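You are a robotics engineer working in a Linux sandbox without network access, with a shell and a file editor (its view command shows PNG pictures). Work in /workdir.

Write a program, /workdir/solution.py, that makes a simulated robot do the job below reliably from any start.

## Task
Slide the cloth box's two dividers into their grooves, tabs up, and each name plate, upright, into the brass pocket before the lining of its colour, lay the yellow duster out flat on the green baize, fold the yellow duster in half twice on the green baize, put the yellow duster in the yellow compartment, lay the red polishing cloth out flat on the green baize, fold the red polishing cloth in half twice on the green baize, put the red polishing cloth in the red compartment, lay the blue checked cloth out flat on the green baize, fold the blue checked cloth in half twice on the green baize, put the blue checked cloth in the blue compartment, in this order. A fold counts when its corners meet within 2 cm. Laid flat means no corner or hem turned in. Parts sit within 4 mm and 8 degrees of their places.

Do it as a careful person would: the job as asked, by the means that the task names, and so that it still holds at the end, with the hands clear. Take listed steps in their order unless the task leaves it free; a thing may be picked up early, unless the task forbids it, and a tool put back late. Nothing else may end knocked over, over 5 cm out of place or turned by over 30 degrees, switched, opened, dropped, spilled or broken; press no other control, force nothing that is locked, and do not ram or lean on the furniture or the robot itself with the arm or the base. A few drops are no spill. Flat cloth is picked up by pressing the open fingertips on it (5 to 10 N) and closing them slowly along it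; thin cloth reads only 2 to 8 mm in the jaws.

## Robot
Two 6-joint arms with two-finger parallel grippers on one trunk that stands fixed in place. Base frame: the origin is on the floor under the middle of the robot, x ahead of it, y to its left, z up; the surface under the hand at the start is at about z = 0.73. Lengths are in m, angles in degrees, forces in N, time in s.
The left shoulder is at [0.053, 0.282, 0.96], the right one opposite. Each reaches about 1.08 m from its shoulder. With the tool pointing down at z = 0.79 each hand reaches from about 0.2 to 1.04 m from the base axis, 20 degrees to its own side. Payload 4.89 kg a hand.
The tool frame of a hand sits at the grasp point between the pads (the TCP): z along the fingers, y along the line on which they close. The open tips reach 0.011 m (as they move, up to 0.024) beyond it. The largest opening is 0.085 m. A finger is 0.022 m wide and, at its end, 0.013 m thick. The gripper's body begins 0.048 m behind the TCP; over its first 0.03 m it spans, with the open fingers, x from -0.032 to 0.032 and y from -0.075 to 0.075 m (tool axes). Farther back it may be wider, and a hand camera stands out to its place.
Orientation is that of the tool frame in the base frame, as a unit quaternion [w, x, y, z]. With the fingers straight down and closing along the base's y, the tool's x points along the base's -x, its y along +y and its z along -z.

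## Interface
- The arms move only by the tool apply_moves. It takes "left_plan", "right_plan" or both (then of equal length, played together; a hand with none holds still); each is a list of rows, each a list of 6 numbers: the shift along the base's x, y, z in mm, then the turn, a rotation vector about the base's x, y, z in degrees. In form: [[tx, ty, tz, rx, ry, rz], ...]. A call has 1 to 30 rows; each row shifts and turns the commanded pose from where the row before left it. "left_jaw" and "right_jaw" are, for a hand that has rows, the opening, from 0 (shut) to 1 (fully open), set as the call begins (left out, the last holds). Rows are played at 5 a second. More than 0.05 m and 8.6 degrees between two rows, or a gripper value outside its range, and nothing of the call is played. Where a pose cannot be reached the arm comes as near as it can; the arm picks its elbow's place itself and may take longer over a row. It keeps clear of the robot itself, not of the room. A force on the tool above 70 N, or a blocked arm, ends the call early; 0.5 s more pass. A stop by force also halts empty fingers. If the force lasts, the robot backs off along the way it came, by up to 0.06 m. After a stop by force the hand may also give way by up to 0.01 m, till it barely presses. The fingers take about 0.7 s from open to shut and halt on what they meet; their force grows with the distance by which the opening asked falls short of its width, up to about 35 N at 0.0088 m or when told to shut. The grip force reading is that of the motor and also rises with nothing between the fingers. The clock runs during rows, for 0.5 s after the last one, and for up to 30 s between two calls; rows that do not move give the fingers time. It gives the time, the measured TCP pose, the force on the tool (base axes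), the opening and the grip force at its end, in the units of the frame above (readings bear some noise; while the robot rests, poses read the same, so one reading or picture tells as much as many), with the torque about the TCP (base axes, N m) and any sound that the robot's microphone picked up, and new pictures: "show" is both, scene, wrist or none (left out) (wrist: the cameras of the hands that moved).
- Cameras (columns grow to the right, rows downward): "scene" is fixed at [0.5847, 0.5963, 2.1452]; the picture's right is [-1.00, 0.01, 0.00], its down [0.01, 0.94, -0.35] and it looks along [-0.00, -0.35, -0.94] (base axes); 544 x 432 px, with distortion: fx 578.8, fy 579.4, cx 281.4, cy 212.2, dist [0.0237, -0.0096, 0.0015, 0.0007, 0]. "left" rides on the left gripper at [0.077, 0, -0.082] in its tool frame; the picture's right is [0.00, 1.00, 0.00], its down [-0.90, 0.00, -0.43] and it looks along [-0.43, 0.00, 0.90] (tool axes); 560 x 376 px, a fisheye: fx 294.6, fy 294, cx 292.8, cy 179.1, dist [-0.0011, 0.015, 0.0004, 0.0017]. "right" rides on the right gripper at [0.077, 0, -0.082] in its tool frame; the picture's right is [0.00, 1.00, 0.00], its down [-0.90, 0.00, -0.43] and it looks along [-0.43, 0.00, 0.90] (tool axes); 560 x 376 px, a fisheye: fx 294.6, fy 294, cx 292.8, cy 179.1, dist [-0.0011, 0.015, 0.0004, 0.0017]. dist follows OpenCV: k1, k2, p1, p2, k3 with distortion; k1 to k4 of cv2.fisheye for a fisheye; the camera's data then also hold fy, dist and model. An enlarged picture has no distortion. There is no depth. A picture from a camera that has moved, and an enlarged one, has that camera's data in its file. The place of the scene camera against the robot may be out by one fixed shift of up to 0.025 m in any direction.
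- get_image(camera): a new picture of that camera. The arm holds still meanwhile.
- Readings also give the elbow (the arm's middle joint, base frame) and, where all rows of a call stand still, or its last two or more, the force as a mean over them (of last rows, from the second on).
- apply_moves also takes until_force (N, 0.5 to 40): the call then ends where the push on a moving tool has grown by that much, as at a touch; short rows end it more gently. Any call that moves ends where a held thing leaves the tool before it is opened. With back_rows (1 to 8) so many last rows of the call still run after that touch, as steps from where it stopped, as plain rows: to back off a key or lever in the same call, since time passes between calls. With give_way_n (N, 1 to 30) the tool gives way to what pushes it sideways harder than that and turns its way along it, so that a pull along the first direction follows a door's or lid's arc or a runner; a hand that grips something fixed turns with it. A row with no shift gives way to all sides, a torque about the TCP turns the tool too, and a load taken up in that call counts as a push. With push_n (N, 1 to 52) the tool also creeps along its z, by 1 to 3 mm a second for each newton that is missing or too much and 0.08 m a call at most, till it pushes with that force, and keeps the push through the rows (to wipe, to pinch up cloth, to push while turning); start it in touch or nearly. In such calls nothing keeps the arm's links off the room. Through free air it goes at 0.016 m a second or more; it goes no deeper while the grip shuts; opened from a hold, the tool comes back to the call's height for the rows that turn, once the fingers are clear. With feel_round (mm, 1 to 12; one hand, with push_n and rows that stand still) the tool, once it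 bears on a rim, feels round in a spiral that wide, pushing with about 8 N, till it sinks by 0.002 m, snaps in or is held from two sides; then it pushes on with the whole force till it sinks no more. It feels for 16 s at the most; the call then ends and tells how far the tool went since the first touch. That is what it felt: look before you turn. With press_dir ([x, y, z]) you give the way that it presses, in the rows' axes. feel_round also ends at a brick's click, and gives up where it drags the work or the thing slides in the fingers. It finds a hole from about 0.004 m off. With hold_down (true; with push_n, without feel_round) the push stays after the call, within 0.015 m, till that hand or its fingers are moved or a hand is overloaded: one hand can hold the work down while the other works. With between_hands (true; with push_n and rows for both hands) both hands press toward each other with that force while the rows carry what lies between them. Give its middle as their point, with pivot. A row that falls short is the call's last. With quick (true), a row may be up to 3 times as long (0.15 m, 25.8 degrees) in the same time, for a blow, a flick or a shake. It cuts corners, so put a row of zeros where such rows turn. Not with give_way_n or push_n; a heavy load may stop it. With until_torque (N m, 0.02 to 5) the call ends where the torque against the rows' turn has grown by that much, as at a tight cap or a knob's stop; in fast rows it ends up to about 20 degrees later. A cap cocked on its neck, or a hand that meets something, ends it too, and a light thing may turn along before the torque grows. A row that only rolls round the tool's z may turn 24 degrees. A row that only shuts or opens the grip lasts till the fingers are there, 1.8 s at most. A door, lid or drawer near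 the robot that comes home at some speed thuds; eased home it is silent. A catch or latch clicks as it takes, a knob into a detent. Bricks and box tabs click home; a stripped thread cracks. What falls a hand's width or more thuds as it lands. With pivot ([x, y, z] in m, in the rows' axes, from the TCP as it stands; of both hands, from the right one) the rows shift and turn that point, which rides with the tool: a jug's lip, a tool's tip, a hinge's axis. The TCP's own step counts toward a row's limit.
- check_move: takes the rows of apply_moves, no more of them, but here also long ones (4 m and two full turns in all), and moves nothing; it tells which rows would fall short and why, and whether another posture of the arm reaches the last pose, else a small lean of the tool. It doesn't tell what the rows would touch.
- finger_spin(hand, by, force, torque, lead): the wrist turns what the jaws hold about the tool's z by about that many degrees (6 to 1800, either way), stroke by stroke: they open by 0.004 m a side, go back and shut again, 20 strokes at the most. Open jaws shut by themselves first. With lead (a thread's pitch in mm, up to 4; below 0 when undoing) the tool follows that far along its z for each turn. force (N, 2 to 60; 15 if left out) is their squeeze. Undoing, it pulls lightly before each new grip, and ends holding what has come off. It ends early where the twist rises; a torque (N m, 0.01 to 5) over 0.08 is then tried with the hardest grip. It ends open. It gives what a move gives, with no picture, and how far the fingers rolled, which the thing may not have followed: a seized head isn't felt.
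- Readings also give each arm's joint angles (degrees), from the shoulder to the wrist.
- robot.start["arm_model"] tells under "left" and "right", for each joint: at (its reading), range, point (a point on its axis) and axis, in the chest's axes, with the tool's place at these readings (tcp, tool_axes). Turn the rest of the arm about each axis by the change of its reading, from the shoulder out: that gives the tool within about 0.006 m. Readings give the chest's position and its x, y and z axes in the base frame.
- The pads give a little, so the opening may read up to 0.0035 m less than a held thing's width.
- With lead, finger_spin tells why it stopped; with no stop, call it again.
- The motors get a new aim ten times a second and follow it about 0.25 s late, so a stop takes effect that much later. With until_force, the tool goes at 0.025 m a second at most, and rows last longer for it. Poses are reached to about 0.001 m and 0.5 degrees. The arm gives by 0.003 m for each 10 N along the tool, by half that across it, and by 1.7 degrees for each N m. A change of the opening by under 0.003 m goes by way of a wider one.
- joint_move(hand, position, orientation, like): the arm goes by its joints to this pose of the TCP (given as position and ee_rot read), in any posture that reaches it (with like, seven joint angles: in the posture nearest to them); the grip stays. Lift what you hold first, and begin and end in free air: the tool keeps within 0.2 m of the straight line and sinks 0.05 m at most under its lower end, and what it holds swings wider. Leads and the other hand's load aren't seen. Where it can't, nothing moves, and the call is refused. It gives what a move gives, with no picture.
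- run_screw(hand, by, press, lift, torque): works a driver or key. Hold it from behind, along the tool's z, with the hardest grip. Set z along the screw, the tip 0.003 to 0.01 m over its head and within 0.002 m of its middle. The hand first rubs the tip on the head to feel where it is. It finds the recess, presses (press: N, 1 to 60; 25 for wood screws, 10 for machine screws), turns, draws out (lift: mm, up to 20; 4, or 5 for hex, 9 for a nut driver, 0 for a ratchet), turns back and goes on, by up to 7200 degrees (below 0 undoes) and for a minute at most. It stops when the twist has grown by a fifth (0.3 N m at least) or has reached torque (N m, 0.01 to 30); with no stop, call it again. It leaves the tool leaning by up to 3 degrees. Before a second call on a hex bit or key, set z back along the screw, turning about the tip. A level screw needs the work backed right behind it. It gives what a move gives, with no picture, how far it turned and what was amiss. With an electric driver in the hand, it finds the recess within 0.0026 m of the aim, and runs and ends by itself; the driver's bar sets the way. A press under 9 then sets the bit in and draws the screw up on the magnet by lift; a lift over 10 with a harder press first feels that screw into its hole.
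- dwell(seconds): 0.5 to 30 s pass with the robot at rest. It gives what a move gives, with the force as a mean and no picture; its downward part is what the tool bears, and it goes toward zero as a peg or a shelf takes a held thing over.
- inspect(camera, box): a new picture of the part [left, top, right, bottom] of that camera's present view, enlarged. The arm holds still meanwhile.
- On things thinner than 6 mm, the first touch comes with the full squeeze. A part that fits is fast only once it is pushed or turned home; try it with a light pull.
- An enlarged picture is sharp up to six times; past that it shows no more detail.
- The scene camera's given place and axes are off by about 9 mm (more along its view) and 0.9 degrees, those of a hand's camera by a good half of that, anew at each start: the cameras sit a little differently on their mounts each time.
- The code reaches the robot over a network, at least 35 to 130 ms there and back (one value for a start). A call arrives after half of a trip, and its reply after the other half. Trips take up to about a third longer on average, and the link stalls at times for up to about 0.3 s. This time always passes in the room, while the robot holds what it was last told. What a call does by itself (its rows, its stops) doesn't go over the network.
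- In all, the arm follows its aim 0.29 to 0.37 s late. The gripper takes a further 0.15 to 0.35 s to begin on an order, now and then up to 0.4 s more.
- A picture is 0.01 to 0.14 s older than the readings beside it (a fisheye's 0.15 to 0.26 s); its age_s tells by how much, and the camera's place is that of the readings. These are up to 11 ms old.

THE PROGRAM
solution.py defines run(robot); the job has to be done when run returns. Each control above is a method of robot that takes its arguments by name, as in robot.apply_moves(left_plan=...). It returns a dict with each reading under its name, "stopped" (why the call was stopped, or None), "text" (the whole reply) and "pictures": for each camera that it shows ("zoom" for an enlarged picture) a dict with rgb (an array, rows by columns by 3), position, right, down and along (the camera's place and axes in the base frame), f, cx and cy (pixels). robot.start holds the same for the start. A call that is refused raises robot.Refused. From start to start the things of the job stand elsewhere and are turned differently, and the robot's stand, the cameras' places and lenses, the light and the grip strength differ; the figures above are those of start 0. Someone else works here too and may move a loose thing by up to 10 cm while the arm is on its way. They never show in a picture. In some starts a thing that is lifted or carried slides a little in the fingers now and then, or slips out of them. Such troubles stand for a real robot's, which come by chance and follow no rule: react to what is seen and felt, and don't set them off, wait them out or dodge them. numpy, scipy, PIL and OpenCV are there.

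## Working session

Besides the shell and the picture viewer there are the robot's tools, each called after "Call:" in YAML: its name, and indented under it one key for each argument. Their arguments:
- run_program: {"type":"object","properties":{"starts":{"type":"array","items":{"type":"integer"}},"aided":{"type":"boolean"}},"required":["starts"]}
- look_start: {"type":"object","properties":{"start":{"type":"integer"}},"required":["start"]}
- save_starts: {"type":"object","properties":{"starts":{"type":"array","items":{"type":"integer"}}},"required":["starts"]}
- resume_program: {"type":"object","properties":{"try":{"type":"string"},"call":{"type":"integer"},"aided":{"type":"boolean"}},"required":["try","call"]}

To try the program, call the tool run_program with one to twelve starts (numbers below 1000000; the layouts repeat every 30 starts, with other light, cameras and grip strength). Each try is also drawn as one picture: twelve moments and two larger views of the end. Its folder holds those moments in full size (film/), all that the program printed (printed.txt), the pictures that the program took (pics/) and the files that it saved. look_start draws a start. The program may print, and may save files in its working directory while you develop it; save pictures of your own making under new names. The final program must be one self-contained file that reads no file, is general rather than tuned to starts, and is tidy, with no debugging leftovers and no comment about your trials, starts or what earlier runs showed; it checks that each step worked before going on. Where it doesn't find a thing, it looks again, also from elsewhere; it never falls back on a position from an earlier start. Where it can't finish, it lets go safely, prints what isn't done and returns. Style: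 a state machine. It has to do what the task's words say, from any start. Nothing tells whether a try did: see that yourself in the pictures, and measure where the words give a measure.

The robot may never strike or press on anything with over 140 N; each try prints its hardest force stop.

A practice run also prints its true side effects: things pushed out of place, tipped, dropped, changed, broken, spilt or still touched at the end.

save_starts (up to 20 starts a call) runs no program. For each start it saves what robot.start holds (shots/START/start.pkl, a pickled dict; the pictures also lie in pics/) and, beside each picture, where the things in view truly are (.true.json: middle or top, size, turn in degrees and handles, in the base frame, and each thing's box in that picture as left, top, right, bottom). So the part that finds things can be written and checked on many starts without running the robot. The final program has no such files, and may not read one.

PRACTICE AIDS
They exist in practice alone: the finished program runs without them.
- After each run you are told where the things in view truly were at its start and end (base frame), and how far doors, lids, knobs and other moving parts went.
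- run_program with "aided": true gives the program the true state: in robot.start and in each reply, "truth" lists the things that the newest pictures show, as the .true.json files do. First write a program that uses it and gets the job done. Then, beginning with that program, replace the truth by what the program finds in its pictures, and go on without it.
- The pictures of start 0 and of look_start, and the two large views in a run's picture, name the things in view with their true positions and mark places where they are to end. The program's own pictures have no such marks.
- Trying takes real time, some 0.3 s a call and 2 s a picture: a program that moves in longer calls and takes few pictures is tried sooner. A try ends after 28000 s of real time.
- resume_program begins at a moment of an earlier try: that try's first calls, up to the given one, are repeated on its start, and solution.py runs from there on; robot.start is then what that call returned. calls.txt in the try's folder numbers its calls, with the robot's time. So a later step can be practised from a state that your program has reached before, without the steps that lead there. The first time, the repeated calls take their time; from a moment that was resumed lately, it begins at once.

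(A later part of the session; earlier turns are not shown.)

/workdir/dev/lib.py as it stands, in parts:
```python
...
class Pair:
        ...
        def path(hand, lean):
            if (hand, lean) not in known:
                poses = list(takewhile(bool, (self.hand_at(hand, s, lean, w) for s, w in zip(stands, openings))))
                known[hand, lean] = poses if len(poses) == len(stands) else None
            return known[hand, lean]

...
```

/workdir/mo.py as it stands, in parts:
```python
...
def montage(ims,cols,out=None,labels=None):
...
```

Call:
run_program:
  starts: [0,1,2,3,4,5,6,7,8,9,19,26]
  aided: true

```text
start 0: the program ran to its end; ended at 334 s after 230 calls; force stops 0; side effects: none; picture: runs/019_start0/film.png
truly, at the start (base frame, m): cloth box middle [0.885, -0.061, 0.755], turned -91.0 degrees; divider middle [0.816, -0.378, 0.768], turned -88.0 degrees; divider middle [0.818, -0.422, 0.768], turned -88.0 degrees; red name plate middle [0.58, -0.386, 0.766], turned -109.0 degrees; yellow name plate middle [0.625, -0.402, 0.766], turned -109.0 degrees; blue name plate middle [0.535, -0.37, 0.766], turned -109.0 degrees; yellow duster middle [0.57, 0.346, 0.747]; green baize top [0.618, 0.04, 0.73], turned -90.0 degrees; yellow compartment top [0.892, -0.061, 0.736], turned -91.0 degrees; red polishing cloth middle [0.835, 0.399, 0.746]; red compartment top [0.897, 0.115, 0.736], turned -91.0 degrees; blue checked cloth middle [0.592, -0.246, 0.744]; blue compartment top [0.888, -0.237, 0.736], turned -91.0 degrees; plate block middle [0.58, -0.386, 0.74], turned -109.0 degrees; slotted block middle [0.817, -0.4, 0.74], turned -88.0 degrees
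truly, at the end (base frame, m): cloth box middle [0.885, -0.061, 0.755], turned -91.0 degrees; divider middle [0.816, -0.378, 0.768], turned -88.0 degrees; divider middle [0.818, -0.422, 0.768], turned -88.0 degrees; red name plate middle [0.58, -0.386, 0.766], turned -109.0 degrees; yellow name plate middle [0.625, -0.402, 0.766], turned -109.0 degrees; blue name plate middle [0.535, -0.37, 0.766], turned -109.0 degrees; yellow duster middle [0.598, 0.076, 0.735]; green baize top [0.618, 0.04, 0.73], turned -90.0 degrees; yellow compartment top [0.892, -0.061, 0.736], turned -91.0 degrees; red polishing cloth middle [0.835, 0.399, 0.746]; red compartment top [0.897, 0.115, 0.736], turned -91.0 degrees; blue checked cloth middle [0.592, -0.246, 0.744]; blue compartment top [0.888, -0.237, 0.736], turned -91.0 degrees; plate block middle [0.58, -0.386, 0.74], turned -109.0 degrees; slotted block middle [0.817, -0.4, 0.74], turned -88.0 degrees

start 1: the program ran to its end; ended at 357 s after 242 calls; force stops 0; side effects: none; picture: runs/019_start1/film.png
truly, at the start (base frame, m): cloth box middle [0.886, -0.194, 0.755], turned -89.0 degrees; divider middle [0.829, -0.519, 0.768], turned -82.0 degrees; divider middle [0.836, -0.562, 0.768], turned -82.0 degrees; red name plate middle [0.58, -0.53, 0.766], turned -99.0 degrees; yellow name plate middle [0.628, -0.538, 0.766], turned -99.0 degrees; blue name plate middle [0.533, -0.523, 0.766], turned -99.0 degrees; yellow duster middle [0.6, 0.272, 0.746]; green baize top [0.618, -0.11, 0.73], turned -90.0 degrees; yellow compartment top [0.893, -0.193, 0.736], turned -89.0 degrees; red polishing cloth middle [0.848, 0.239, 0.747]; red compartment top [0.89, -0.017, 0.736], turned -89.0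 degrees; blue checked cloth middle [0.639, -0.41, 0.754]; blue compartment top [0.896, -0.369, 0.736], turned -89.0 degrees; plate block middle [0.58, -0.53, 0.74], turned -99.0 degrees
truly, at the end (base frame, m): cloth box middle [0.886, -0.194, 0.755], turned -89.0 degrees; divider middle [0.829, -0.519, 0.768], turned -82.0 degrees; divider middle [0.836, -0.562, 0.768], turned -82.0 degrees; red name plate middle [0.58, -0.53, 0.766], turned -99.0 degrees; yellow name plate middle [0.628, -0.538, 0.766], turned -99.0 degrees; blue name plate middle [0.533, -0.523, 0.766], turned -99.0 degrees; yellow duster middle [0.6, 0.272, 0.746]; green baize top [0.618, -0.11, 0.73], turned -90.0 degrees; yellow compartment top [0.893, -0.193, 0.736], turned -89.0 degrees; red polishing cloth middle [0.592, -0.076, 0.736]; red compartment top [0.89, -0.017, 0.736], turned -89.0 degrees; blue checked cloth middle [0.639, -0.41, 0.754]; blue compartment top [0.896, -0.369, 0.736], turned -89.0 degrees
truly, parts that move: door lever turns from 0 (shut) to 40 (open) degrees: -0 at the start, -0 to -0 on the way, -0 at the end

start 2: the program ran to its end; ended at 377 s after 248 calls; force stops 0; side effects: none; picture: runs/019_start2/film.png
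truly, at the start (base frame, m): cloth box middle [0.83, -0.139, 0.755], turned -88.0 degrees; divider middle [0.765, -0.483, 0.768], turned -87.0 degrees; divider middle [0.767, -0.527, 0.768], turned -87.0 degrees; red name plate middle [0.522, -0.473, 0.766], turned -104.0 degrees; yellow name plate middle [0.568, -0.485, 0.766], turned -104.0 degrees; blue name plate middle [0.475, -0.462, 0.766], turned -104.0 degrees; yellow duster middle [0.49, 0.344, 0.746]; green baize top [0.568, -0.06, 0.73], turned -90.0 degrees; yellow compartment top [0.837, -0.139, 0.736], turned -88.0 degrees; red polishing cloth middle [0.8, 0.322, 0.746]; red compartment top [0.83, 0.037, 0.736], turned -88.0 degrees; blue checked cloth middle [0.563, -0.331, 0.746]; blue compartment top [0.845, -0.315, 0.736], turned -88.0 degrees; plate block middle [0.522, -0.473, 0.74], turned -104.0 degrees; slotted block middle [0.766, -0.505, 0.74], turned -87.0 degrees
truly, at the end (base frame, m): cloth box middle [0.83, -0.139, 0.755], turned -88.0 degrees; divider middle [0.765, -0.483, 0.768], turned -87.0 degrees; divider middle [0.767, -0.527, 0.768], turned -87.0 degrees; red name plate middle [0.522, -0.473, 0.766], turned -104.0 degrees; yellow name plate middle [0.568, -0.485, 0.766], turned -104.0 degrees; blue name plate middle [0.475, -0.462, 0.766], turned -104.0 degrees; yellow duster middle [0.49, 0.344, 0.746]; green baize top [0.568, -0.06, 0.73], turned -90.0 degrees; yellow compartment top [0.837, -0.139, 0.736], turned -88.0 degrees; red polishing cloth middle [0.8, 0.322, 0.746]; red compartment top [0.83, 0.037, 0.736], turned -88.0 degrees; blue checked cloth middle [0.562, -0.09, 0.735]; blue compartment top [0.845, -0.315, 0.736], turned -88.0 degrees

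start 3: the program ran to its end; ended at 330 s after 223 calls; force stops 1, the hardest at 70 N; side effects: none; picture: runs/019_start3/film.png
truly, at the start (base frame, m): cloth box middle [0.737, 0.276, 0.755], turned -90.0 degrees; divider middle [0.615, -0.05, 0.768], turned -96.0 degrees; divider middle [0.611, -0.094, 0.768], turned -96.0 degrees; red name plate middle [0.41, -0.113, 0.766], turned -92.0 degrees; yellow name plate middle [0.458, -0.114, 0.766], turned -92.0 degrees; blue name plate middle [0.362, -0.111, 0.766], turned -92.0 degrees; yellow duster middle [0.438, 0.699, 0.744]; green baize top [0.467, 0.34, 0.73], turned -90.0 degrees; yellow compartment top [0.744, 0.276, 0.736], turned -90.0 degrees; red polishing cloth middle [0.695, 0.666, 0.749]; red compartment top [0.745, 0.452, 0.736], turned -90.0 degrees; blue checked cloth middle [0.478, 0.039, 0.749]; blue compartment top [0.744, 0.1, 0.736], turned -90.0 degrees; slotted block middle [0.613, -0.072, 0.74], turned -96.0 degrees; plate block middle [0.41, -0.113, 0.74], turned -92.0 degrees
truly, at the end (base frame, m): cloth box middle [0.737, 0.276, 0.755], turned -90.0 degrees; divider middle [0.615, -0.05, 0.768], turned -96.0 degrees; divider middle [0.611, -0.094, 0.768], turned -96.0 degrees; red name plate middle [0.41, -0.113, 0.766], turned -92.0 degrees; yellow name plate middle [0.458, -0.114, 0.766], turned -92.0 degrees; blue name plate middle [0.362, -0.111, 0.766], turned -92.0 degrees; yellow duster middle [0.466, 0.318, 0.736]; green baize top [0.467, 0.34, 0.73], turned -90.0 degrees; yellow compartment top [0.744, 0.276, 0.736], turned -90.0 degrees; red polishing cloth middle [0.695, 0.666, 0.749]; red compartment top [0.745, 0.452, 0.736],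 turned -90.0 degrees; blue checked cloth middle [0.478, 0.039, 0.749]; blue compartment top [0.744, 0.1, 0.736], turned -90.0 degrees

start 4: the program ran to its end; ended at 292 s after 201 calls; force stops 0; side effects: none; picture: runs/019_start4/film.png
truly, at the start (base frame, m): cloth box middle [0.788, 0.026, 0.755], turned -91.0 degrees; divider middle [0.673, -0.308, 0.768], turned -101.0 degrees; divider middle [0.664, -0.351, 0.768], turned -101.0 degrees; red name plate middle [0.452, -0.309, 0.766], turned -79.0 degrees; yellow name plate middle [0.499, -0.3, 0.766], turned -79.0 degrees; blue name plate middle [0.405, -0.318, 0.766], turned -79.0 degrees; yellow duster middle [0.457, 0.5, 0.747]; green baize top [0.517, 0.09, 0.73], turned -90.0 degrees; yellow compartment top [0.794, 0.026, 0.736], turned -91.0 degrees; red polishing cloth middle [0.738, 0.412, 0.746]; red compartment top [0.796, 0.202, 0.736], turned -91.0 degrees; blue checked cloth middle [0.511, -0.19, 0.748]; blue compartment top [0.792, -0.15, 0.736], turned -91.0 degrees; slotted block middle [0.668, -0.33, 0.74], turned -101.0 degrees; plate block middle [0.452, -0.309, 0.74], turned -79.0 degrees
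truly, at the end (base frame, m): cloth box middle [0.788, 0.026, 0.755], turned -91.0 degrees; divider middle [0.673, -0.308, 0.768], turned -101.0 degrees; divider middle [0.664, -0.351, 0.768], turned -101.0 degrees; red name plate middle [0.452, -0.309, 0.766], turned -79.0 degrees; yellow name plate middle [0.499, -0.3, 0.766], turned -79.0 degrees; blue name plate middle [0.405, -0.318, 0.766], turned -79.0 degrees; yellow duster middle [0.457, 0.5, 0.747]; green baize top [0.517, 0.09, 0.73], turned -90.0 degrees; yellow compartment top [0.794, 0.026, 0.736], turned -91.0 degrees; red polishing cloth middle [0.484, 0.09, 0.737]; red compartment top [0.796, 0.202, 0.736], turned -91.0 degrees; blue checked cloth middle [0.511, -0.19, 0.748]; blue compartment top [0.792, -0.15, 0.736], turned -91.0 degrees; plate block middle [0.452, -0.309, 0.74], turned -79.0 degrees; slotted block middle [0.668, -0.33, 0.74], turned -101.0 degrees
truly, parts that move: door lever turns from 0 (shut) to 40 (open) degrees: -0 at the start, -0 to -0 on the way, -0 at the end

start 5: the program ran to its end; ended at 357 s after 250 calls; force stops 0; side effects: none; picture: runs/019_start5/film.png
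truly, at the start (base frame, m): cloth box middle [0.784, -0.007, 0.755], turned -91.0 degrees; divider middle [0.705, -0.34, 0.768], turned -92.0 degrees; divider middle [0.703, -0.384, 0.768], turned -92.0 degrees; red name plate middle [0.499, -0.309, 0.766], turned -89.0 degrees; yellow name plate middle [0.547, -0.308, 0.766], turned -89.0 degrees; blue name plate middle [0.451, -0.31, 0.766], turned -89.0 degrees; yellow duster middle [0.498, 0.48, 0.745]; green baize top [0.518, 0.09, 0.73], turned -90.0 degrees; yellow compartment top [0.791, -0.007, 0.736], turned -91.0 degrees; red polishing cloth middle [0.77, 0.473, 0.746]; red compartment top [0.795, 0.169, 0.736], turned -91.0 degrees; blue checked cloth middle [0.514, -0.196, 0.75]; blue compartment top [0.786, -0.183, 0.736], turned -91.0 degrees; plate block middle [0.499, -0.309, 0.74], turned -89.0 degrees; slotted block middle [0.704, -0.362, 0.74], turned -92.0 degrees; door lever middle [0.922, 0.811, 1.021], turned to -0.0 degrees (shut 0.0, open 40.0)
truly, at the end (base frame, m): cloth box middle [0.784, -0.007, 0.755], turned -91.0 degrees; divider middle [0.705, -0.34, 0.768], turned -92.0 degrees; divider middle [0.703, -0.384, 0.768], turned -92.0 degrees; red name plate middle [0.499, -0.309, 0.766], turned -89.0 degrees; yellow name plate middle [0.547, -0.308, 0.766], turned -89.0 degrees; blue name plate middle [0.451, -0.31, 0.766], turned -89.0 degrees; yellow duster middle [0.498, 0.48, 0.745]; green baize top [0.518, 0.09, 0.73], turned -90.0 degrees; yellow compartment top [0.791, -0.007, 0.736], turned -91.0 degrees; red polishing cloth middle [0.77, 0.473, 0.746]; red compartment top [0.795, 0.169, 0.736], turned -91.0 degrees; blue checked cloth middle [0.503, 0.072, 0.735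]; blue compartment top [0.786, -0.183, 0.736], turned -91.0 degrees; plate block middle [0.499, -0.309, 0.74], turned -89.0 degrees; slotted block middle [0.704, -0.362, 0.74], turned -92.0 degrees
truly, parts that move: door lever turns from 0 (shut) to 40 (open) degrees: -0 at the start, -0 to -0 on the way, -0 at the end

start 6: the program ran to its end; ended at 312 s after 212 calls; force stops 0; side effects: none; picture: runs/019_start6/film.png
truly, at the start (base frame, m): cloth box middle [0.785, -0.162, 0.755], turned -90.0 degrees; divider middle [0.698, -0.485, 0.768], turned -84.0 degrees; divider middle [0.703, -0.529, 0.768], turned -84.0 degrees; red name plate middle [0.508, -0.443, 0.766], turned -92.0 degrees; yellow name plate middle [0.556, -0.444, 0.766], turned -92.0 degrees; blue name plate middle [0.462, -0.441, 0.766], turned -92.0 degrees; yellow duster middle [0.527, 0.243, 0.747]; green baize top [0.518, -0.06, 0.73], turned -90.0 degrees; yellow compartment top [0.792, -0.162, 0.736], turned -90.0 degrees; red polishing cloth middle [0.765, 0.269, 0.747]; red compartment top [0.794, 0.014, 0.736], turned -90.0 degrees; blue checked cloth middle [0.52, -0.344, 0.753]; blue compartment top [0.791, -0.338, 0.736], turned -90.0 degrees; plate block middle [0.508, -0.443, 0.74], turned -92.0 degrees; slotted block middle [0.701, -0.507, 0.74], turned -84.0 degrees
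truly, at the end (base frame, m): cloth box middle [0.785, -0.162, 0.755], turned -90.0 degrees; divider middle [0.698, -0.485, 0.768], turned -84.0 degrees; divider middle [0.703, -0.529, 0.768], turned -84.0 degrees; red name plate middle [0.508, -0.443, 0.766], turned -92.0 degrees; yellow name plate middle [0.556, -0.444, 0.766], turned -92.0 degrees; blue name plate middle [0.462, -0.441, 0.766], turned -92.0 degrees; yellow duster middle [0.504, -0.061, 0.735]; green baize top [0.518, -0.06, 0.73], turned -90.0 degrees; yellow compartment top [0.792, -0.162, 0.736], turned -90.0 degrees; red polishing cloth middle [0.765, 0.269, 0.747]; red compartment top [0.794, 0.014, 0.736], turned -90.0 degrees; blue checked cloth middle [0.52, -0.344, 0.753]; blue compartment top [0.791, -0.338, 0.736], turned -90.0 degrees; plate block middle [0.508, -0.443, 0.74], turned -92.0 degrees; slotted block middle [0.701, -0.507, 0.74], turned -84.0 degrees

start 7: the program ran to its end; ended at 306 s after 213 calls; force stops 0; side effects: none; picture: runs/019_start7/film.png
truly, at the start (base frame, m): cloth box middle [0.906, -0.059, 0.755], turned 91.0 degrees; divider middle [0.808, -0.385, 0.768], turned -91.0 degrees; divider middle [0.808, -0.429, 0.768], turned -91.0 degrees; red name plate middle [0.608, -0.37, 0.766], turned -94.0 degrees; yellow name plate middle [0.656, -0.374, 0.766], turned -94.0 degrees; blue name plate middle [0.56, -0.367, 0.766], turned -94.0 degrees; yellow duster middle [0.623, 0.388, 0.745]; green baize top [0.667, 0.04, 0.73], turned -90.0 degrees; yellow compartment top [0.899, -0.059, 0.736], turned 91.0 degrees; red polishing cloth middle [0.91, 0.385, 0.747]; red compartment top [0.904, -0.235, 0.736], turned 91.0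 degrees; blue checked cloth middle [0.654, -0.219, 0.747]; blue compartment top [0.895, 0.117, 0.736], turned 91.0 degrees; plate block middle [0.608, -0.37, 0.74], turned -94.0 degrees; slotted block middle [0.808, -0.407, 0.74], turned -91.0 degrees
truly, at the end (base frame, m): cloth box middle [0.919, -0.059, 0.755], turned 90.0 degrees; divider middle [0.808, -0.385, 0.768], turned -91.0 degrees; divider middle [0.808, -0.429, 0.768], turned -91.0 degrees; red name plate middle [0.608, -0.37, 0.766], turned -94.0 degrees; yellow name plate middle [0.656, -0.374, 0.766], turned -94.0 degrees; blue name plate middle [0.56, -0.367, 0.766], turned -94.0 degrees; yellow duster middle [0.623, 0.388, 0.745]; green baize top [0.667, 0.04, 0.73], turned -90.0 degrees; yellow compartment top [0.913, -0.059, 0.736], turned 90.0 degrees; red polishing cloth middle [0.657, 0.04, 0.736]; red compartment top [0.913, -0.235, 0.736], turned 90.0 degrees; blue checked cloth middle [0.608, -0.156, 0.739]; blue compartment top [0.912, 0.117, 0.736], turned 90.0 degrees; plate block middle [0.608, -0.37, 0.74], turned -94.0 degrees; slotted block middle [0.808, -0.407, 0.74], turned -91.0 degrees
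truly, parts that move: door lever turns from 0 (shut) to 40 (open) degrees: -0 at the start, -0 to -0 on the way, -0 at the end

start 8: the program crashed; ended at 114 s after 64 calls; force stops 0; side effects: none; picture: runs/019_start8/film.png
truly, at the start (base frame, m): cloth box middle [0.783, 0.0, 0.755], turned -90.0 degrees; divider middle [0.656, -0.317, 0.768], turned -92.0 degrees; divider middle [0.654, -0.361, 0.768], turned -92.0 degrees; red name plate middle [0.458, -0.347, 0.766], turned -102.0 degrees; yellow name plate middle [0.505, -0.357, 0.766], turned -102.0 degrees; blue name plate middle [0.411, -0.337, 0.766], turned -102.0 degrees; yellow duster middle [0.481, 0.491, 0.748]; green baize top [0.518, 0.09, 0.73], turned -90.0 degrees; yellow compartment top [0.79, 0.0, 0.736], turned -90.0 degrees; red polishing cloth middle [0.741, 0.401, 0.746]; red compartment top [0.79, 0.176, 0.736], turned -90.0 degrees; blue checked cloth middle [0.541, -0.172, 0.748]; blue compartment top [0.79, -0.176, 0.736], turned -90.0 degrees; plate block middle [0.458, -0.347, 0.74], turned -102.0 degrees; slotted block middle [0.655, -0.339, 0.74], turned -92.0 degrees
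truly, at the end (base frame, m): cloth box middle [0.783, 0.0, 0.755], turned -90.0 degrees; divider middle [0.656, -0.317, 0.768], turned -92.0 degrees; divider middle [0.654, -0.361, 0.768], turned -92.0 degrees; red name plate middle [0.458, -0.347, 0.766], turned -102.0 degrees; yellow name plate middle [0.505, -0.357, 0.766], turned -102.0 degrees; blue name plate middle [0.411, -0.337, 0.766], turned -102.0 degrees; yellow duster middle [0.481, 0.491, 0.748]; green baize top [0.518, 0.09, 0.73], turned -90.0 degrees; yellow compartment top [0.79, 0.0, 0.736], turned -90.0 degrees; red polishing cloth middle [0.741, 0.401, 0.746]; red compartment top [0.79, 0.176, 0.736], turned -90.0 degrees; blue checked cloth middle [0.493, 0.08, 0.737]; blue compartment top [0.79, -0.176, 0.736], turned -90.0 degrees
Traceback (most recent call last):
  File "solution.py", line 1507, in run
    flatten(cloth,12)
    ~~~~~~~^^^^^^^^^^
  File "solution.py", line 1404, in flatten
    o=cloth.look()
  File "solution.py", line 1059, in look
    self.pair.to_lookout()
    ~~~~~~~~~~~~~~~~~~~~^^
  File "solution.py", line 951, in to_lookout
    self.move([here.moved(height=max(here.height, 0.11)), there], brisk=True, jaws=wide, rest=2)
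    ~~~~~~~~~^^^^^^^^^^^^^^^^^^^^^^^^^^^^^^^^^^^^^^^^^^^^^^^^^^^^^^^^^^^^^^^^^^^^^^^^^^^^^^^^^^^
  File "solution.py", line 940, in move
    (self.body.hurry if brisk else self.body.travel)(paths, **how)
    ~~~~~~~~~~~~~~~~~~~~~~~~~~~~~~~~~~~~~~~~~~~~~~~~^^^^^^^^^^^^^^
  File "solution.py", line 532, in hurry
    self.travel(paths, step=0.08, degrees=17.0, quick=True, **how)
    ~~~~~~~~~~~^^^^^^^^^^^^^^^^^^^^^^^^^^^^^^^^^^^^^^^^^^^^^^^^^^^
  File "solution.py", line 528, in travel
    raise Trouble(f"the {hand} hand did not get where it was sent")
<run_path>.Trouble: the left hand did not get where it was sent

start 9: the program ran to its end; ended at 312 s after 221 calls; force stops 0; side effects: none; picture: runs/019_start9/film.png
truly, at the start (base frame, m): cloth box middle [0.844, -0.056, 0.755], turned -90.0 degrees; divider middle [0.742, -0.369, 0.768], turned -92.0 degrees; divider middle [0.74, -0.412, 0.768], turned -92.0 degrees; red name plate middle [0.495, -0.38, 0.766], turned -99.0 degrees; yellow name plate middle [0.542, -0.387, 0.766], turned -99.0 degrees; blue name plate middle [0.447, -0.372, 0.766], turned -99.0 degrees; yellow duster middle [0.547, 0.398, 0.745]; green baize top [0.567, 0.04, 0.73], turned -90.0 degrees; yellow compartment top [0.851, -0.056, 0.736], turned -90.0 degrees; red polishing cloth middle [0.809, 0.426, 0.747]; red compartment top [0.85, 0.12, 0.736], turned -90.0 degrees; blue checked cloth middle [0.559, -0.237, 0.747]; blue compartment top [0.851, -0.232, 0.736], turned -90.0 degrees; plate block middle [0.495, -0.38, 0.74], turned -99.0 degrees; slotted block middle [0.741, -0.39, 0.74], turned -92.0 degrees
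truly, at the end (base frame, m): cloth box middle [0.844, -0.056, 0.755], turned -90.0 degrees; divider middle [0.742, -0.369, 0.768], turned -92.0 degrees; divider middle [0.74, -0.412, 0.768], turned -92.0 degrees; red name plate middle [0.495, -0.38, 0.766], turned -99.0 degrees; yellow name plate middle [0.542, -0.387, 0.766], turned -99.0 degrees; blue name plate middle [0.447, -0.372, 0.766], turned -99.0 degrees; yellow duster middle [0.538, 0.059, 0.736]; green baize top [0.567, 0.04, 0.73], turned -90.0 degrees; yellow compartment top [0.851, -0.056, 0.736], turned -90.0 degrees; red polishing cloth middle [0.809, 0.426, 0.747]; red compartment top [0.85, 0.12, 0.736], turned -90.0 degrees; blue checked cloth middle [0.559, -0.237, 0.747]; blue compartment top [0.851, -0.232, 0.736], turned -90.0 degrees; plate block middle [0.495, -0.38, 0.74], turned -99.0 degrees; slotted block middle [0.741, -0.39, 0.74], turned -92.0 degrees

start 19: the program ran to its end; ended at 319 s after 223 calls; force stops 0; side effects: none; picture: runs/019_start19/film.png
truly, at the start (base frame, m): cloth box middle [0.93, -0.136, 0.755], turned -89.0 degrees; divider middle [0.881, -0.455, 0.768], turned -97.0 degrees; divider middle [0.875, -0.498, 0.768], turned -97.0 degrees; red name plate middle [0.632, -0.492, 0.766], turned -68.0 degrees; yellow name plate middle [0.677, -0.474, 0.766], turned -68.0 degrees; blue name plate middle [0.588, -0.51, 0.766], turned -68.0 degrees; yellow duster middle [0.639, 0.279, 0.748]; green baize top [0.668, -0.06, 0.73], turned -90.0 degrees; yellow compartment top [0.937, -0.136, 0.736], turned -89.0 degrees; red polishing cloth middle [0.909, 0.285, 0.746]; red compartment top [0.934, 0.04, 0.736], turned -89.0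 degrees; blue checked cloth middle [0.696, -0.344, 0.745]; blue compartment top [0.941, -0.312, 0.736], turned -89.0 degrees; plate block middle [0.632, -0.492, 0.74], turned -68.0 degrees; slotted block middle [0.878, -0.476, 0.74], turned -97.0 degrees
truly, at the end (base frame, m): cloth box middle [0.93, -0.136, 0.755], turned -89.0 degrees; divider middle [0.881, -0.455, 0.768], turned -97.0 degrees; divider middle [0.875, -0.498, 0.768], turned -97.0 degrees; red name plate middle [0.632, -0.492, 0.766], turned -68.0 degrees; yellow name plate middle [0.677, -0.474, 0.766], turned -68.0 degrees; blue name plate middle [0.588, -0.51, 0.766], turned -68.0 degrees; yellow duster middle [0.639, 0.279, 0.748]; green baize top [0.668, -0.06, 0.73], turned -90.0 degrees; yellow compartment top [0.937, -0.136, 0.736], turned -89.0 degrees; red polishing cloth middle [0.634, -0.065, 0.735]; red compartment top [0.934, 0.04, 0.736], turned -89.0 degrees; blue checked cloth middle [0.696, -0.344, 0.745]; blue compartment top [0.941, -0.312, 0.736], turned -89.0 degrees; plate block middle [0.632, -0.492, 0.74], turned -68.0 degrees; slotted block middle [0.878, -0.476, 0.74], turned -97.0 degrees
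truly, parts that move: door lever turns from 0 (shut) to 40 (open) degrees: -0 at the start, -0 to -0 on the way, -0 at the end

start 26: the program ran to its end; ended at 309 s after 220 calls; force stops 0; side effects: none; picture: runs/019_start26/film.png
truly, at the start (base frame, m): cloth box middle [0.828, -0.334, 0.755], turned -93.0 degrees; divider middle [0.751, -0.679, 0.768], turned -93.0 degrees; divider middle [0.748, -0.723, 0.768], turned -93.0 degrees; red name plate middle [0.523, -0.661, 0.766], turned -62.0 degrees; yellow name plate middle [0.566, -0.639, 0.766], turned -62.0 degrees; blue name plate middle [0.481, -0.683, 0.766], turned -62.0 degrees; yellow duster middle [0.501, 0.082, 0.745]; green baize top [0.568, -0.26, 0.73], turned -90.0 degrees; yellow compartment top [0.835, -0.334, 0.736], turned -93.0 degrees; red polishing cloth middle [0.797, 0.087, 0.744]; red compartment top [0.844, -0.159, 0.736], turned -93.0 degrees; blue checked cloth middle [0.578, -0.532, 0.748]; blue compartment top [0.826, -0.51, 0.736], turned -93.0 degrees; plate block middle [0.523, -0.661, 0.74], turned -62.0 degrees; slotted block middle [0.75, -0.701, 0.74], turned -93.0 degrees
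truly, at the end (base frame, m): cloth box middle [0.829, -0.334, 0.755], turned -93.0 degrees; divider middle [0.751, -0.679, 0.768], turned -93.0 degrees; divider middle [0.748, -0.723, 0.768], turned -93.0 degrees; red name plate middle [0.523, -0.661, 0.766], turned -62.0 degrees; yellow name plate middle [0.566, -0.639, 0.766], turned -62.0 degrees; blue name plate middle [0.481, -0.683, 0.766], turned -62.0 degrees; yellow duster middle [0.501, 0.082, 0.745]; green baize top [0.568, -0.26, 0.73], turned -90.0 degrees; yellow compartment top [0.836, -0.334, 0.736], turned -93.0 degrees; red polishing cloth middle [0.797, 0.087, 0.744]; red compartment top [0.844, -0.159, 0.736], turned -93.0 degrees; blue checked cloth middle [0.552, -0.258, 0.736]; blue compartment top [0.827, -0.51, 0.736], turned -93.0 degrees
```

```bash
cd /workdir; grep -h "PINCH" runs/019*/log.txt | sed 's/array//g; s/^\[[^]]*\] PINCH//' | sort | cut -c1-220; grep -h "FLAT\|FAILED\|trouble\|no reach" runs/019*/log.txt; tail -3 runs/019_start8/log.txt
```

```text
 bal blue (0, 0) tw [0.1, -0.12] [-0.11, 0.05] F [np.float64(5.3), np.float64(8.6)] drag [([nan, nan]), ([20., nan])] left [([122. , 126.5]), ([126.5, 122. ])] w [5.6, 7.2]
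 bal blue (0, 0) tw [0.11, -0.12] [-0.02, -0.0] F [np.float64(7.0), np.float64(7.9)] drag [([ 7.5, 10.5]), ([nan,  5.])] left [([129., 116.]), ([127. , 123.5])] w [10.4, 2.1]
 bal blue (0, 0) tw [0.18, -0.08] [0.02, 0.13] F [np.float64(6.4), np.float64(8.5)] drag [([27.5,  8. ]), ([ 5., 17.])] left [([102., 114.]), ([128.5, 105.5])] w [4.9, 1.9]
 bal red (0, 0) tw [0.01, -0.16] [0.04, 0.04] F [np.float64(6.3), np.float64(7.6)] drag [([-1. , 14.5]), ([18.,  9.])] left [([119.5, 108. ]), ([115., 117.])] w [5.8, 2.7]
 bal red (0, 0) tw [0.02, -0.13] [-0.04, 0.02] F [np.float64(6.6), np.float64(7.6)] drag [([23., -4.]), ([19.5,  8. ])] left [([102.5, 124. ]), ([110.5, 133.5])] w [3.0, 3.7]
 bal red (0, 0) tw [0.1, -0.17] [-0.01, -0.01] F [np.float64(8.4), np.float64(7.6)] drag [([ 2. , -0.5]), ([14. , -1.5])] left [([114. , 117.5]), ([114.5, 128. ])] w [4.4, 2.8]
 bal red (0, 0) tw [0.14, -0.11] [0.03, 0.04] F [np.float64(6.7), np.float64(6.8)] drag [([nan, nan]), ([nan, nan])] left [([133.5, 124.5]), ([113.,  nan])] w [4.5, 2.2]
 bal yellow (0, 0) tw [0.05, -0.08] [-0.01, 0.1] F [np.float64(6.4), np.float64(7.1)] drag [([6. , 5.5]), ([-0.5,  3. ])] left [([112.5, 112.5]), ([119.5, 110.5])] w [7.8, 2.7]
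 bal yellow (0, 0) tw [0.08, -0.21] [0.07, -0.01] F [np.float64(6.2), np.float64(7.6)] drag [([ 0.5, 23.5]), ([ 3., -3.])] left [([130. , 100.5]), ([118.5, 125.5])] w [2.2, 2.9]
 bal yellow (0, 0) tw [0.14, -0.09] [-0.0, 0.07] F [np.float64(4.9), np.float64(7.2)] drag [([24.5, 16. ]), ([22.,  1.])] left [([110.5, 110.5]), ([111.5, 128. ])] w [2.3, 6.7]
 hard blue (0, 0) tw [0.16, -0.19] [0.16, -0.19] F [np.float64(15.1), np.float64(13.8)] drag [([nan,  1.]), ([ 2.5, 20. ])] left [([103.5, 122.5]), ([131.5, 103.5])] w [2.4, 1.5]
 hard blue (0, 0) tw [0.25, -0.27] [0.25, -0.27] F [np.float64(13.7), np.float64(13.6)] drag [([ nan, 21.5]), ([nan, 20.])] left [([124., 119.]), ([129. , 120.5])] w [5.0, 2.0]
 hard red (0, 0) tw [0.07, -0.25] [0.07, -0.25] F [np.float64(14.7), np.float64(15.0)] drag [([ nan, 25.5]), ([ nan, 18.5])] left [([123., 111.]), ([132.5, 123. ])] w [2.9, 2.6]
 hard red (0, 0) tw [0.18, -0.25] [0.18, -0.25] F [np.float64(14.4), np.float64(13.9)] drag [([-2.5, 20.5]), ([ nan, 10.5])] left [([125.5, 105.5]), ([116.5, 121.5])] w [2.0, 3.7]
 hard red (0, 0) tw [0.28, -0.32] [0.28, -0.32] F [np.float64(13.6), np.float64(14.1)] drag [([1.5, 4.5]), ([nan,  3.])] left [([117.5, 114.5]), ([112., 129.])] w [3.4, 2.4]
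 hard yellow (0, 0) tw [0.11, -0.33] [0.11, -0.33] F [np.float64(13.9), np.float64(14.0)] drag [([18. , 19.5]), ([nan, nan])] left [([123.5, 115. ]), ([130., 128.])] w [3.6, 2.9]
 hard yellow (0, 0) tw [0.25, -0.27] [0.25, -0.27] F [np.float64(14.0), np.float64(14.2)] drag [([ 3.5, 19. ]), ([2., 5.])] left [([130.5, 108. ]), ([119.5, 122.5])] w [2.7, 2.8]
 hard yellow (0, 0) tw [0.26, -0.17] [0.26, -0.17] F [np.float64(13.4), np.float64(13.1)] drag [([nan,  4.]), ([11. , 10.5])] left [([109.5, 126.5]), ([117. , 112.5])] w [7.6, 3.0]
 hard yellow (0, 0) tw [0.44, -0.19] [0.44, -0.19] F [np.float64(15.0), np.float64(14.1)] drag [([ 7., 23.]), ([11.5,  8.5])] left [([115.5,  90. ]), ([124.5, 117. ])] w [2.5, 2.3]
 soft blue (0, 0) tw [0.04, 0.06] [0.04, 0.06] F [np.float64(5.0), np.float64(5.4)] drag [([ nan, -1.5]), ([10.5,  6.5])] left [([106.5, 131. ]), ([112. , 115.5])] w [2.5, 2.6]
 soft blue (0, 0) tw [0.08, -0.01] [0.08, -0.01] F [np.float64(4.4), np.float64(4.8)] drag [([13. ,  3.5]), ([6.5, 4.5])] left [([114. , 111.5]), ([112. , 110.5])] w [2.6, 2.6]
 soft red (0, 0) tw [0.05, -0.0] [0.05, -0.0] F [np.float64(3.6), np.float64(4.1)] drag [([15.5,  nan]), ([ nan, 18.5])] left [([125. , 120.5]), ([127.5, 127. ])] w [2.9, 2.5]
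 soft red (0, 0) tw [0.05, -0.12] [0.05, -0.12] F [np.float64(4.8), np.float64(4.0)] drag [([10.,  0.]), ([nan, nan])] left [([122.5, 127.5]), ([111.,  nan])] w [2.4, 3.3]
 soft red (0, 0) tw [0.11, -0.06] [0.11, -0.06] F [np.float64(6.0), np.float64(4.5)] drag [([22. , -0.5]), ([ 9. , -0.5])] left [([105.5, 120.5]), ([107.5, 124. ])] w [2.0, 6.7]
 soft yellow (0, 0) tw [-0.0, -0.05] [-0.0, -0.05] F [np.float64(4.0), np.float64(3.8)] drag [([nan,  0.]), ([4.5, 8.5])] left [([105., 131.]), ([132., 116.])] w [3.5, 2.9]
 soft yellow (0, 0) tw [0.01, -0.01] [0.01, -0.01] F [np.float64(4.7), np.float64(4.3)] drag [([15.5,  nan]), ([nan, 25.])] left [([132.5, 116. ]), ([125.5, 121.5])] w [3.8, 3.2]
 soft yellow (0, 0) tw [0.03, 0.0] [0.03, 0.0] F [np.float64(4.8), np.float64(4.4)] drag [([12. ,  0.5]), ([19.5,  8.5])] left [([108., 111.]), ([105.5, 111.5])] w [2.4, 3.9]
 std blue (0, 0) tw [-0.02, -0.09] [-0.02, -0.09] F [np.float64(4.5), np.float64(11.4)] drag [([ nan, -1.5]), ([6. , 0.5])] left [([102. , 126.5]), ([109.5, 116. ])] w [2.2, 4.9]
 std blue (0, 0) tw [0.12, -0.07] [0.12, -0.07] F [np.float64(5.9), np.float64(5.8)] drag [([nan, 28.]), ([nan, 21.])] left [([129.5, 111. ]), ([118., 118.])] w [2.0, 2.1]
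 std red (0, 0) tw [0.02, -0.06] [0.02, -0.06] F [np.float64(5.0), np.float64(5.3)] drag [([19.5,  6. ]), ([16.5,  1.5])] left [([113., 124.]), ([118.5, 130.5])] w [4.0, 2.6]
 std red (0, 0) tw [0.1, -0.11] [0.1, -0.11] F [np.float64(5.7), np.float64(8.2)] drag [([17.5,  nan]), ([nan, nan])] left [([123., 112.]), ([131.5, 127. ])] w [2.7, 3.2]
 std red (0, 0) tw [0.12, -0.15] [0.12, -0.15] F [np.float64(5.3), np.float64(6.2)] drag [([14.5, 11.5]), ([nan, nan])] left [([119.5, 115.5]), ([105.,  nan])] w [3.4, 4.0]
 std yellow (0, 0) tw [0.08, -0.19] [0.08, -0.19] F [np.float64(9.9), np.float64(9.4)] drag [([ 3. , 17.5]), ([ 1. , 19.5])] left [([132. , 110.5]), ([129. , 115.5])] w [3.7, 3.4]
 std yellow (0, 0) tw [0.15, -0.12] [0.15, -0.12] F [np.float64(5.9), np.float64(5.3)] drag [([ nan, 19.5]), ([nan, 22.])] left [([129., 121.]), ([123.5, 120. ])] w [2.8, 3.3]
 std yellow (0, 0) tw [0.2, -0.05] [0.2, -0.05] F [np.float64(7.1), np.float64(4.8)] drag [([22., -2.]), ([-2.,  5.])] left [([106. , 123.5]), ([136.5, 119. ])] w [4.2, 4.4]
 step blue (0, 0) tw [0.09, -0.08] [0.09, -0.08] F [np.float64(7.7), np.float64(4.2)] drag [([5.5, 3. ]), ([5., 5.])] left [([112.5, 107.5]), ([119., 110.])] w [2.0, 2.2]
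 step blue (0, 0) tw [0.12, -0.16] [0.12, -0.16] F [np.float64(6.0), np.float64(6.6)] drag [([14.5,  7.5]), ([ 8.5, 10. ])] left [([112. , 127.5]), ([120.5, 116.5])] w [2.7, 2.5]
 step blue (0, 0) tw [0.13, -0.12] [0.13, -0.12] F [np.float64(4.3), np.float64(5.5)] drag [([ 3. , 15.5]), ([13. , 10.5])] left [([130. , 107.5]), ([117.5, 114.5])] w [9.6, 2.5]
 step red (0, 0) tw [-0.19, -0.0] [-0.19, -0.0] F [np.float64(7.2), np.float64(5.0)] drag [([20.,  5.]), ([7.5, 1.5])] left [([ 95.5, 109.5]), ([116.5, 116.5])] w [3.6, 3.1]
 step red (0, 0) tw [0.12, 0.07] [0.12, 0.07] F [np.float64(6.2), np.float64(3.4)] drag [([18.5, -2.5]), ([ 4. , 14.5])] left [([105.5, 122.5]), ([122. , 113.5])] w [2.6, 2.4]
 step red (0, 0) tw [0.17, -0.13] [0.17, -0.13] F [np.float64(6.3), np.float64(7.1)] drag [([19., nan]), ([6.5, nan])] left [([122. , 115.5]), ([118.5,   nan])] w [2.8, 10.6]
 step yellow (0, 0) tw [0.04, -0.01] [0.04, -0.01] F [np.float64(5.8), np.float64(5.2)] drag [([7. , 3.5]), ([0.5, 2.5])] left [([111.5, 110.5]), ([119. , 109.5])] w [2.8, 2.9]
 step yellow (0, 0) tw [0.05, -0.04] [0.05, -0.04] F [np.float64(7.0), np.float64(7.7)] drag [([nan, 22.]), ([nan, nan])] left [([  nan, 127.5]), ([133., 119.])] w [2.6, 2.5]
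 step yellow (0, 0) tw [0.07, -0.14] [0.07, -0.14] F [np.float64(3.7), np.float64(10.8)] drag [([2. , 0.5]), ([-0.5, 15. ])] left [([119.5, 111. ]), ([123.5, 109. ])] w [7.6, 2.9]
[c71 t122 r273] FLAT after 3
[c81 t135 r331] FLAT after 4
[c63 t109 r248] FLAT after 3
[c91 t161 r441] FLAT after 5
[c57 t92 r235] FLAT after 2
[c76 t129 r369] FLAT after 4
[c221 t327 r850] FAILED the right hand did not get where it was sent
[c50 t80 r220] FLAT after 2
[c92 t155 r407] FLAT after 4
[c51 t90 r194] FLAT after 2
[c50 t86 r247] FLAT after 2
[c61 t110 r317] trouble the left hand did not get where it was sent
[c63 t103 r240] FLAT after 3
[c62 t111 r320]   mv  L1 [0.6017 0.1693 0.7833] F[0.05, -0.09, -0.22] T[0.02, -0.04, -0.02] w29.9 R1 [0.3847 0.1685 0.7797] F[-0.06, 0.13, -0.19] T[0.01, 0.03, 0.0] w29.6  
[c63 t112 r321]   mv  L2 [0.601  0.1682 0.8229] F[-0.1, -0.5, 0.6] T[-0.01, -0.02, -0.01] w29.9 R2 [0.3856 0.1693 0.8071] F[-0.1, -0.3, 0.2] T[-0.01, -0.01, -0.03] w29.6  ['right hand out of reach, approached as far as the arm can: row 1 (row 1: the arm would meet the other arm; short by 0.013 m and 0.0 degrees)']
[c64 t114 r323]   mv  L11 [0.6054 0.1626 0.8652] F[0.6, -0.5, -1.0] T[-0.02, -0.02, 0.02] w85.2 R11 [0.3871 0.1684 0.8355] F[0.2, 0.3, -0.2] T[-0.01, -0.04, 0.01] w85.2 {'quick': True} ['right hand out of reach, approached as far as the arm can: row 1 (row 1: the arm would meet the other arm; short by 0.029 m and 5.0 degrees)']
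```

```bash
cd /workdir; cat > dev/ms.py <<'E'
"""ms.py cols scale pattern : montage of dbg files sorted by their name part, labelled with the start"""
import sys,glob,os,cv2,re
sys.path.insert(0,'/workdir'); from mo import montage
fs=sorted(sum((glob.glob(p) for p in sys.argv[3:]),[]),key=lambda f:(os.path.basename(f)[9:],f)); sc=float(sys.argv[2])
ims=[cv2.resize(cv2.imread(f),None,fx=sc,fy=sc,interpolation=cv2.INTER_AREA) for f in fs]
montage(ims,int(sys.argv[1]),'/workdir/v/a.png',[re.search(r'start(\d+)',f).group(1)+' '+os.path.basename(f)[:4]+' '+os.path.basename(f)[9:-4] for f in fs])
E
python3 dev/ms.py 4 0.8 'runs/019*/dbg/*Lsweep*'
```

```text
(no output)
```

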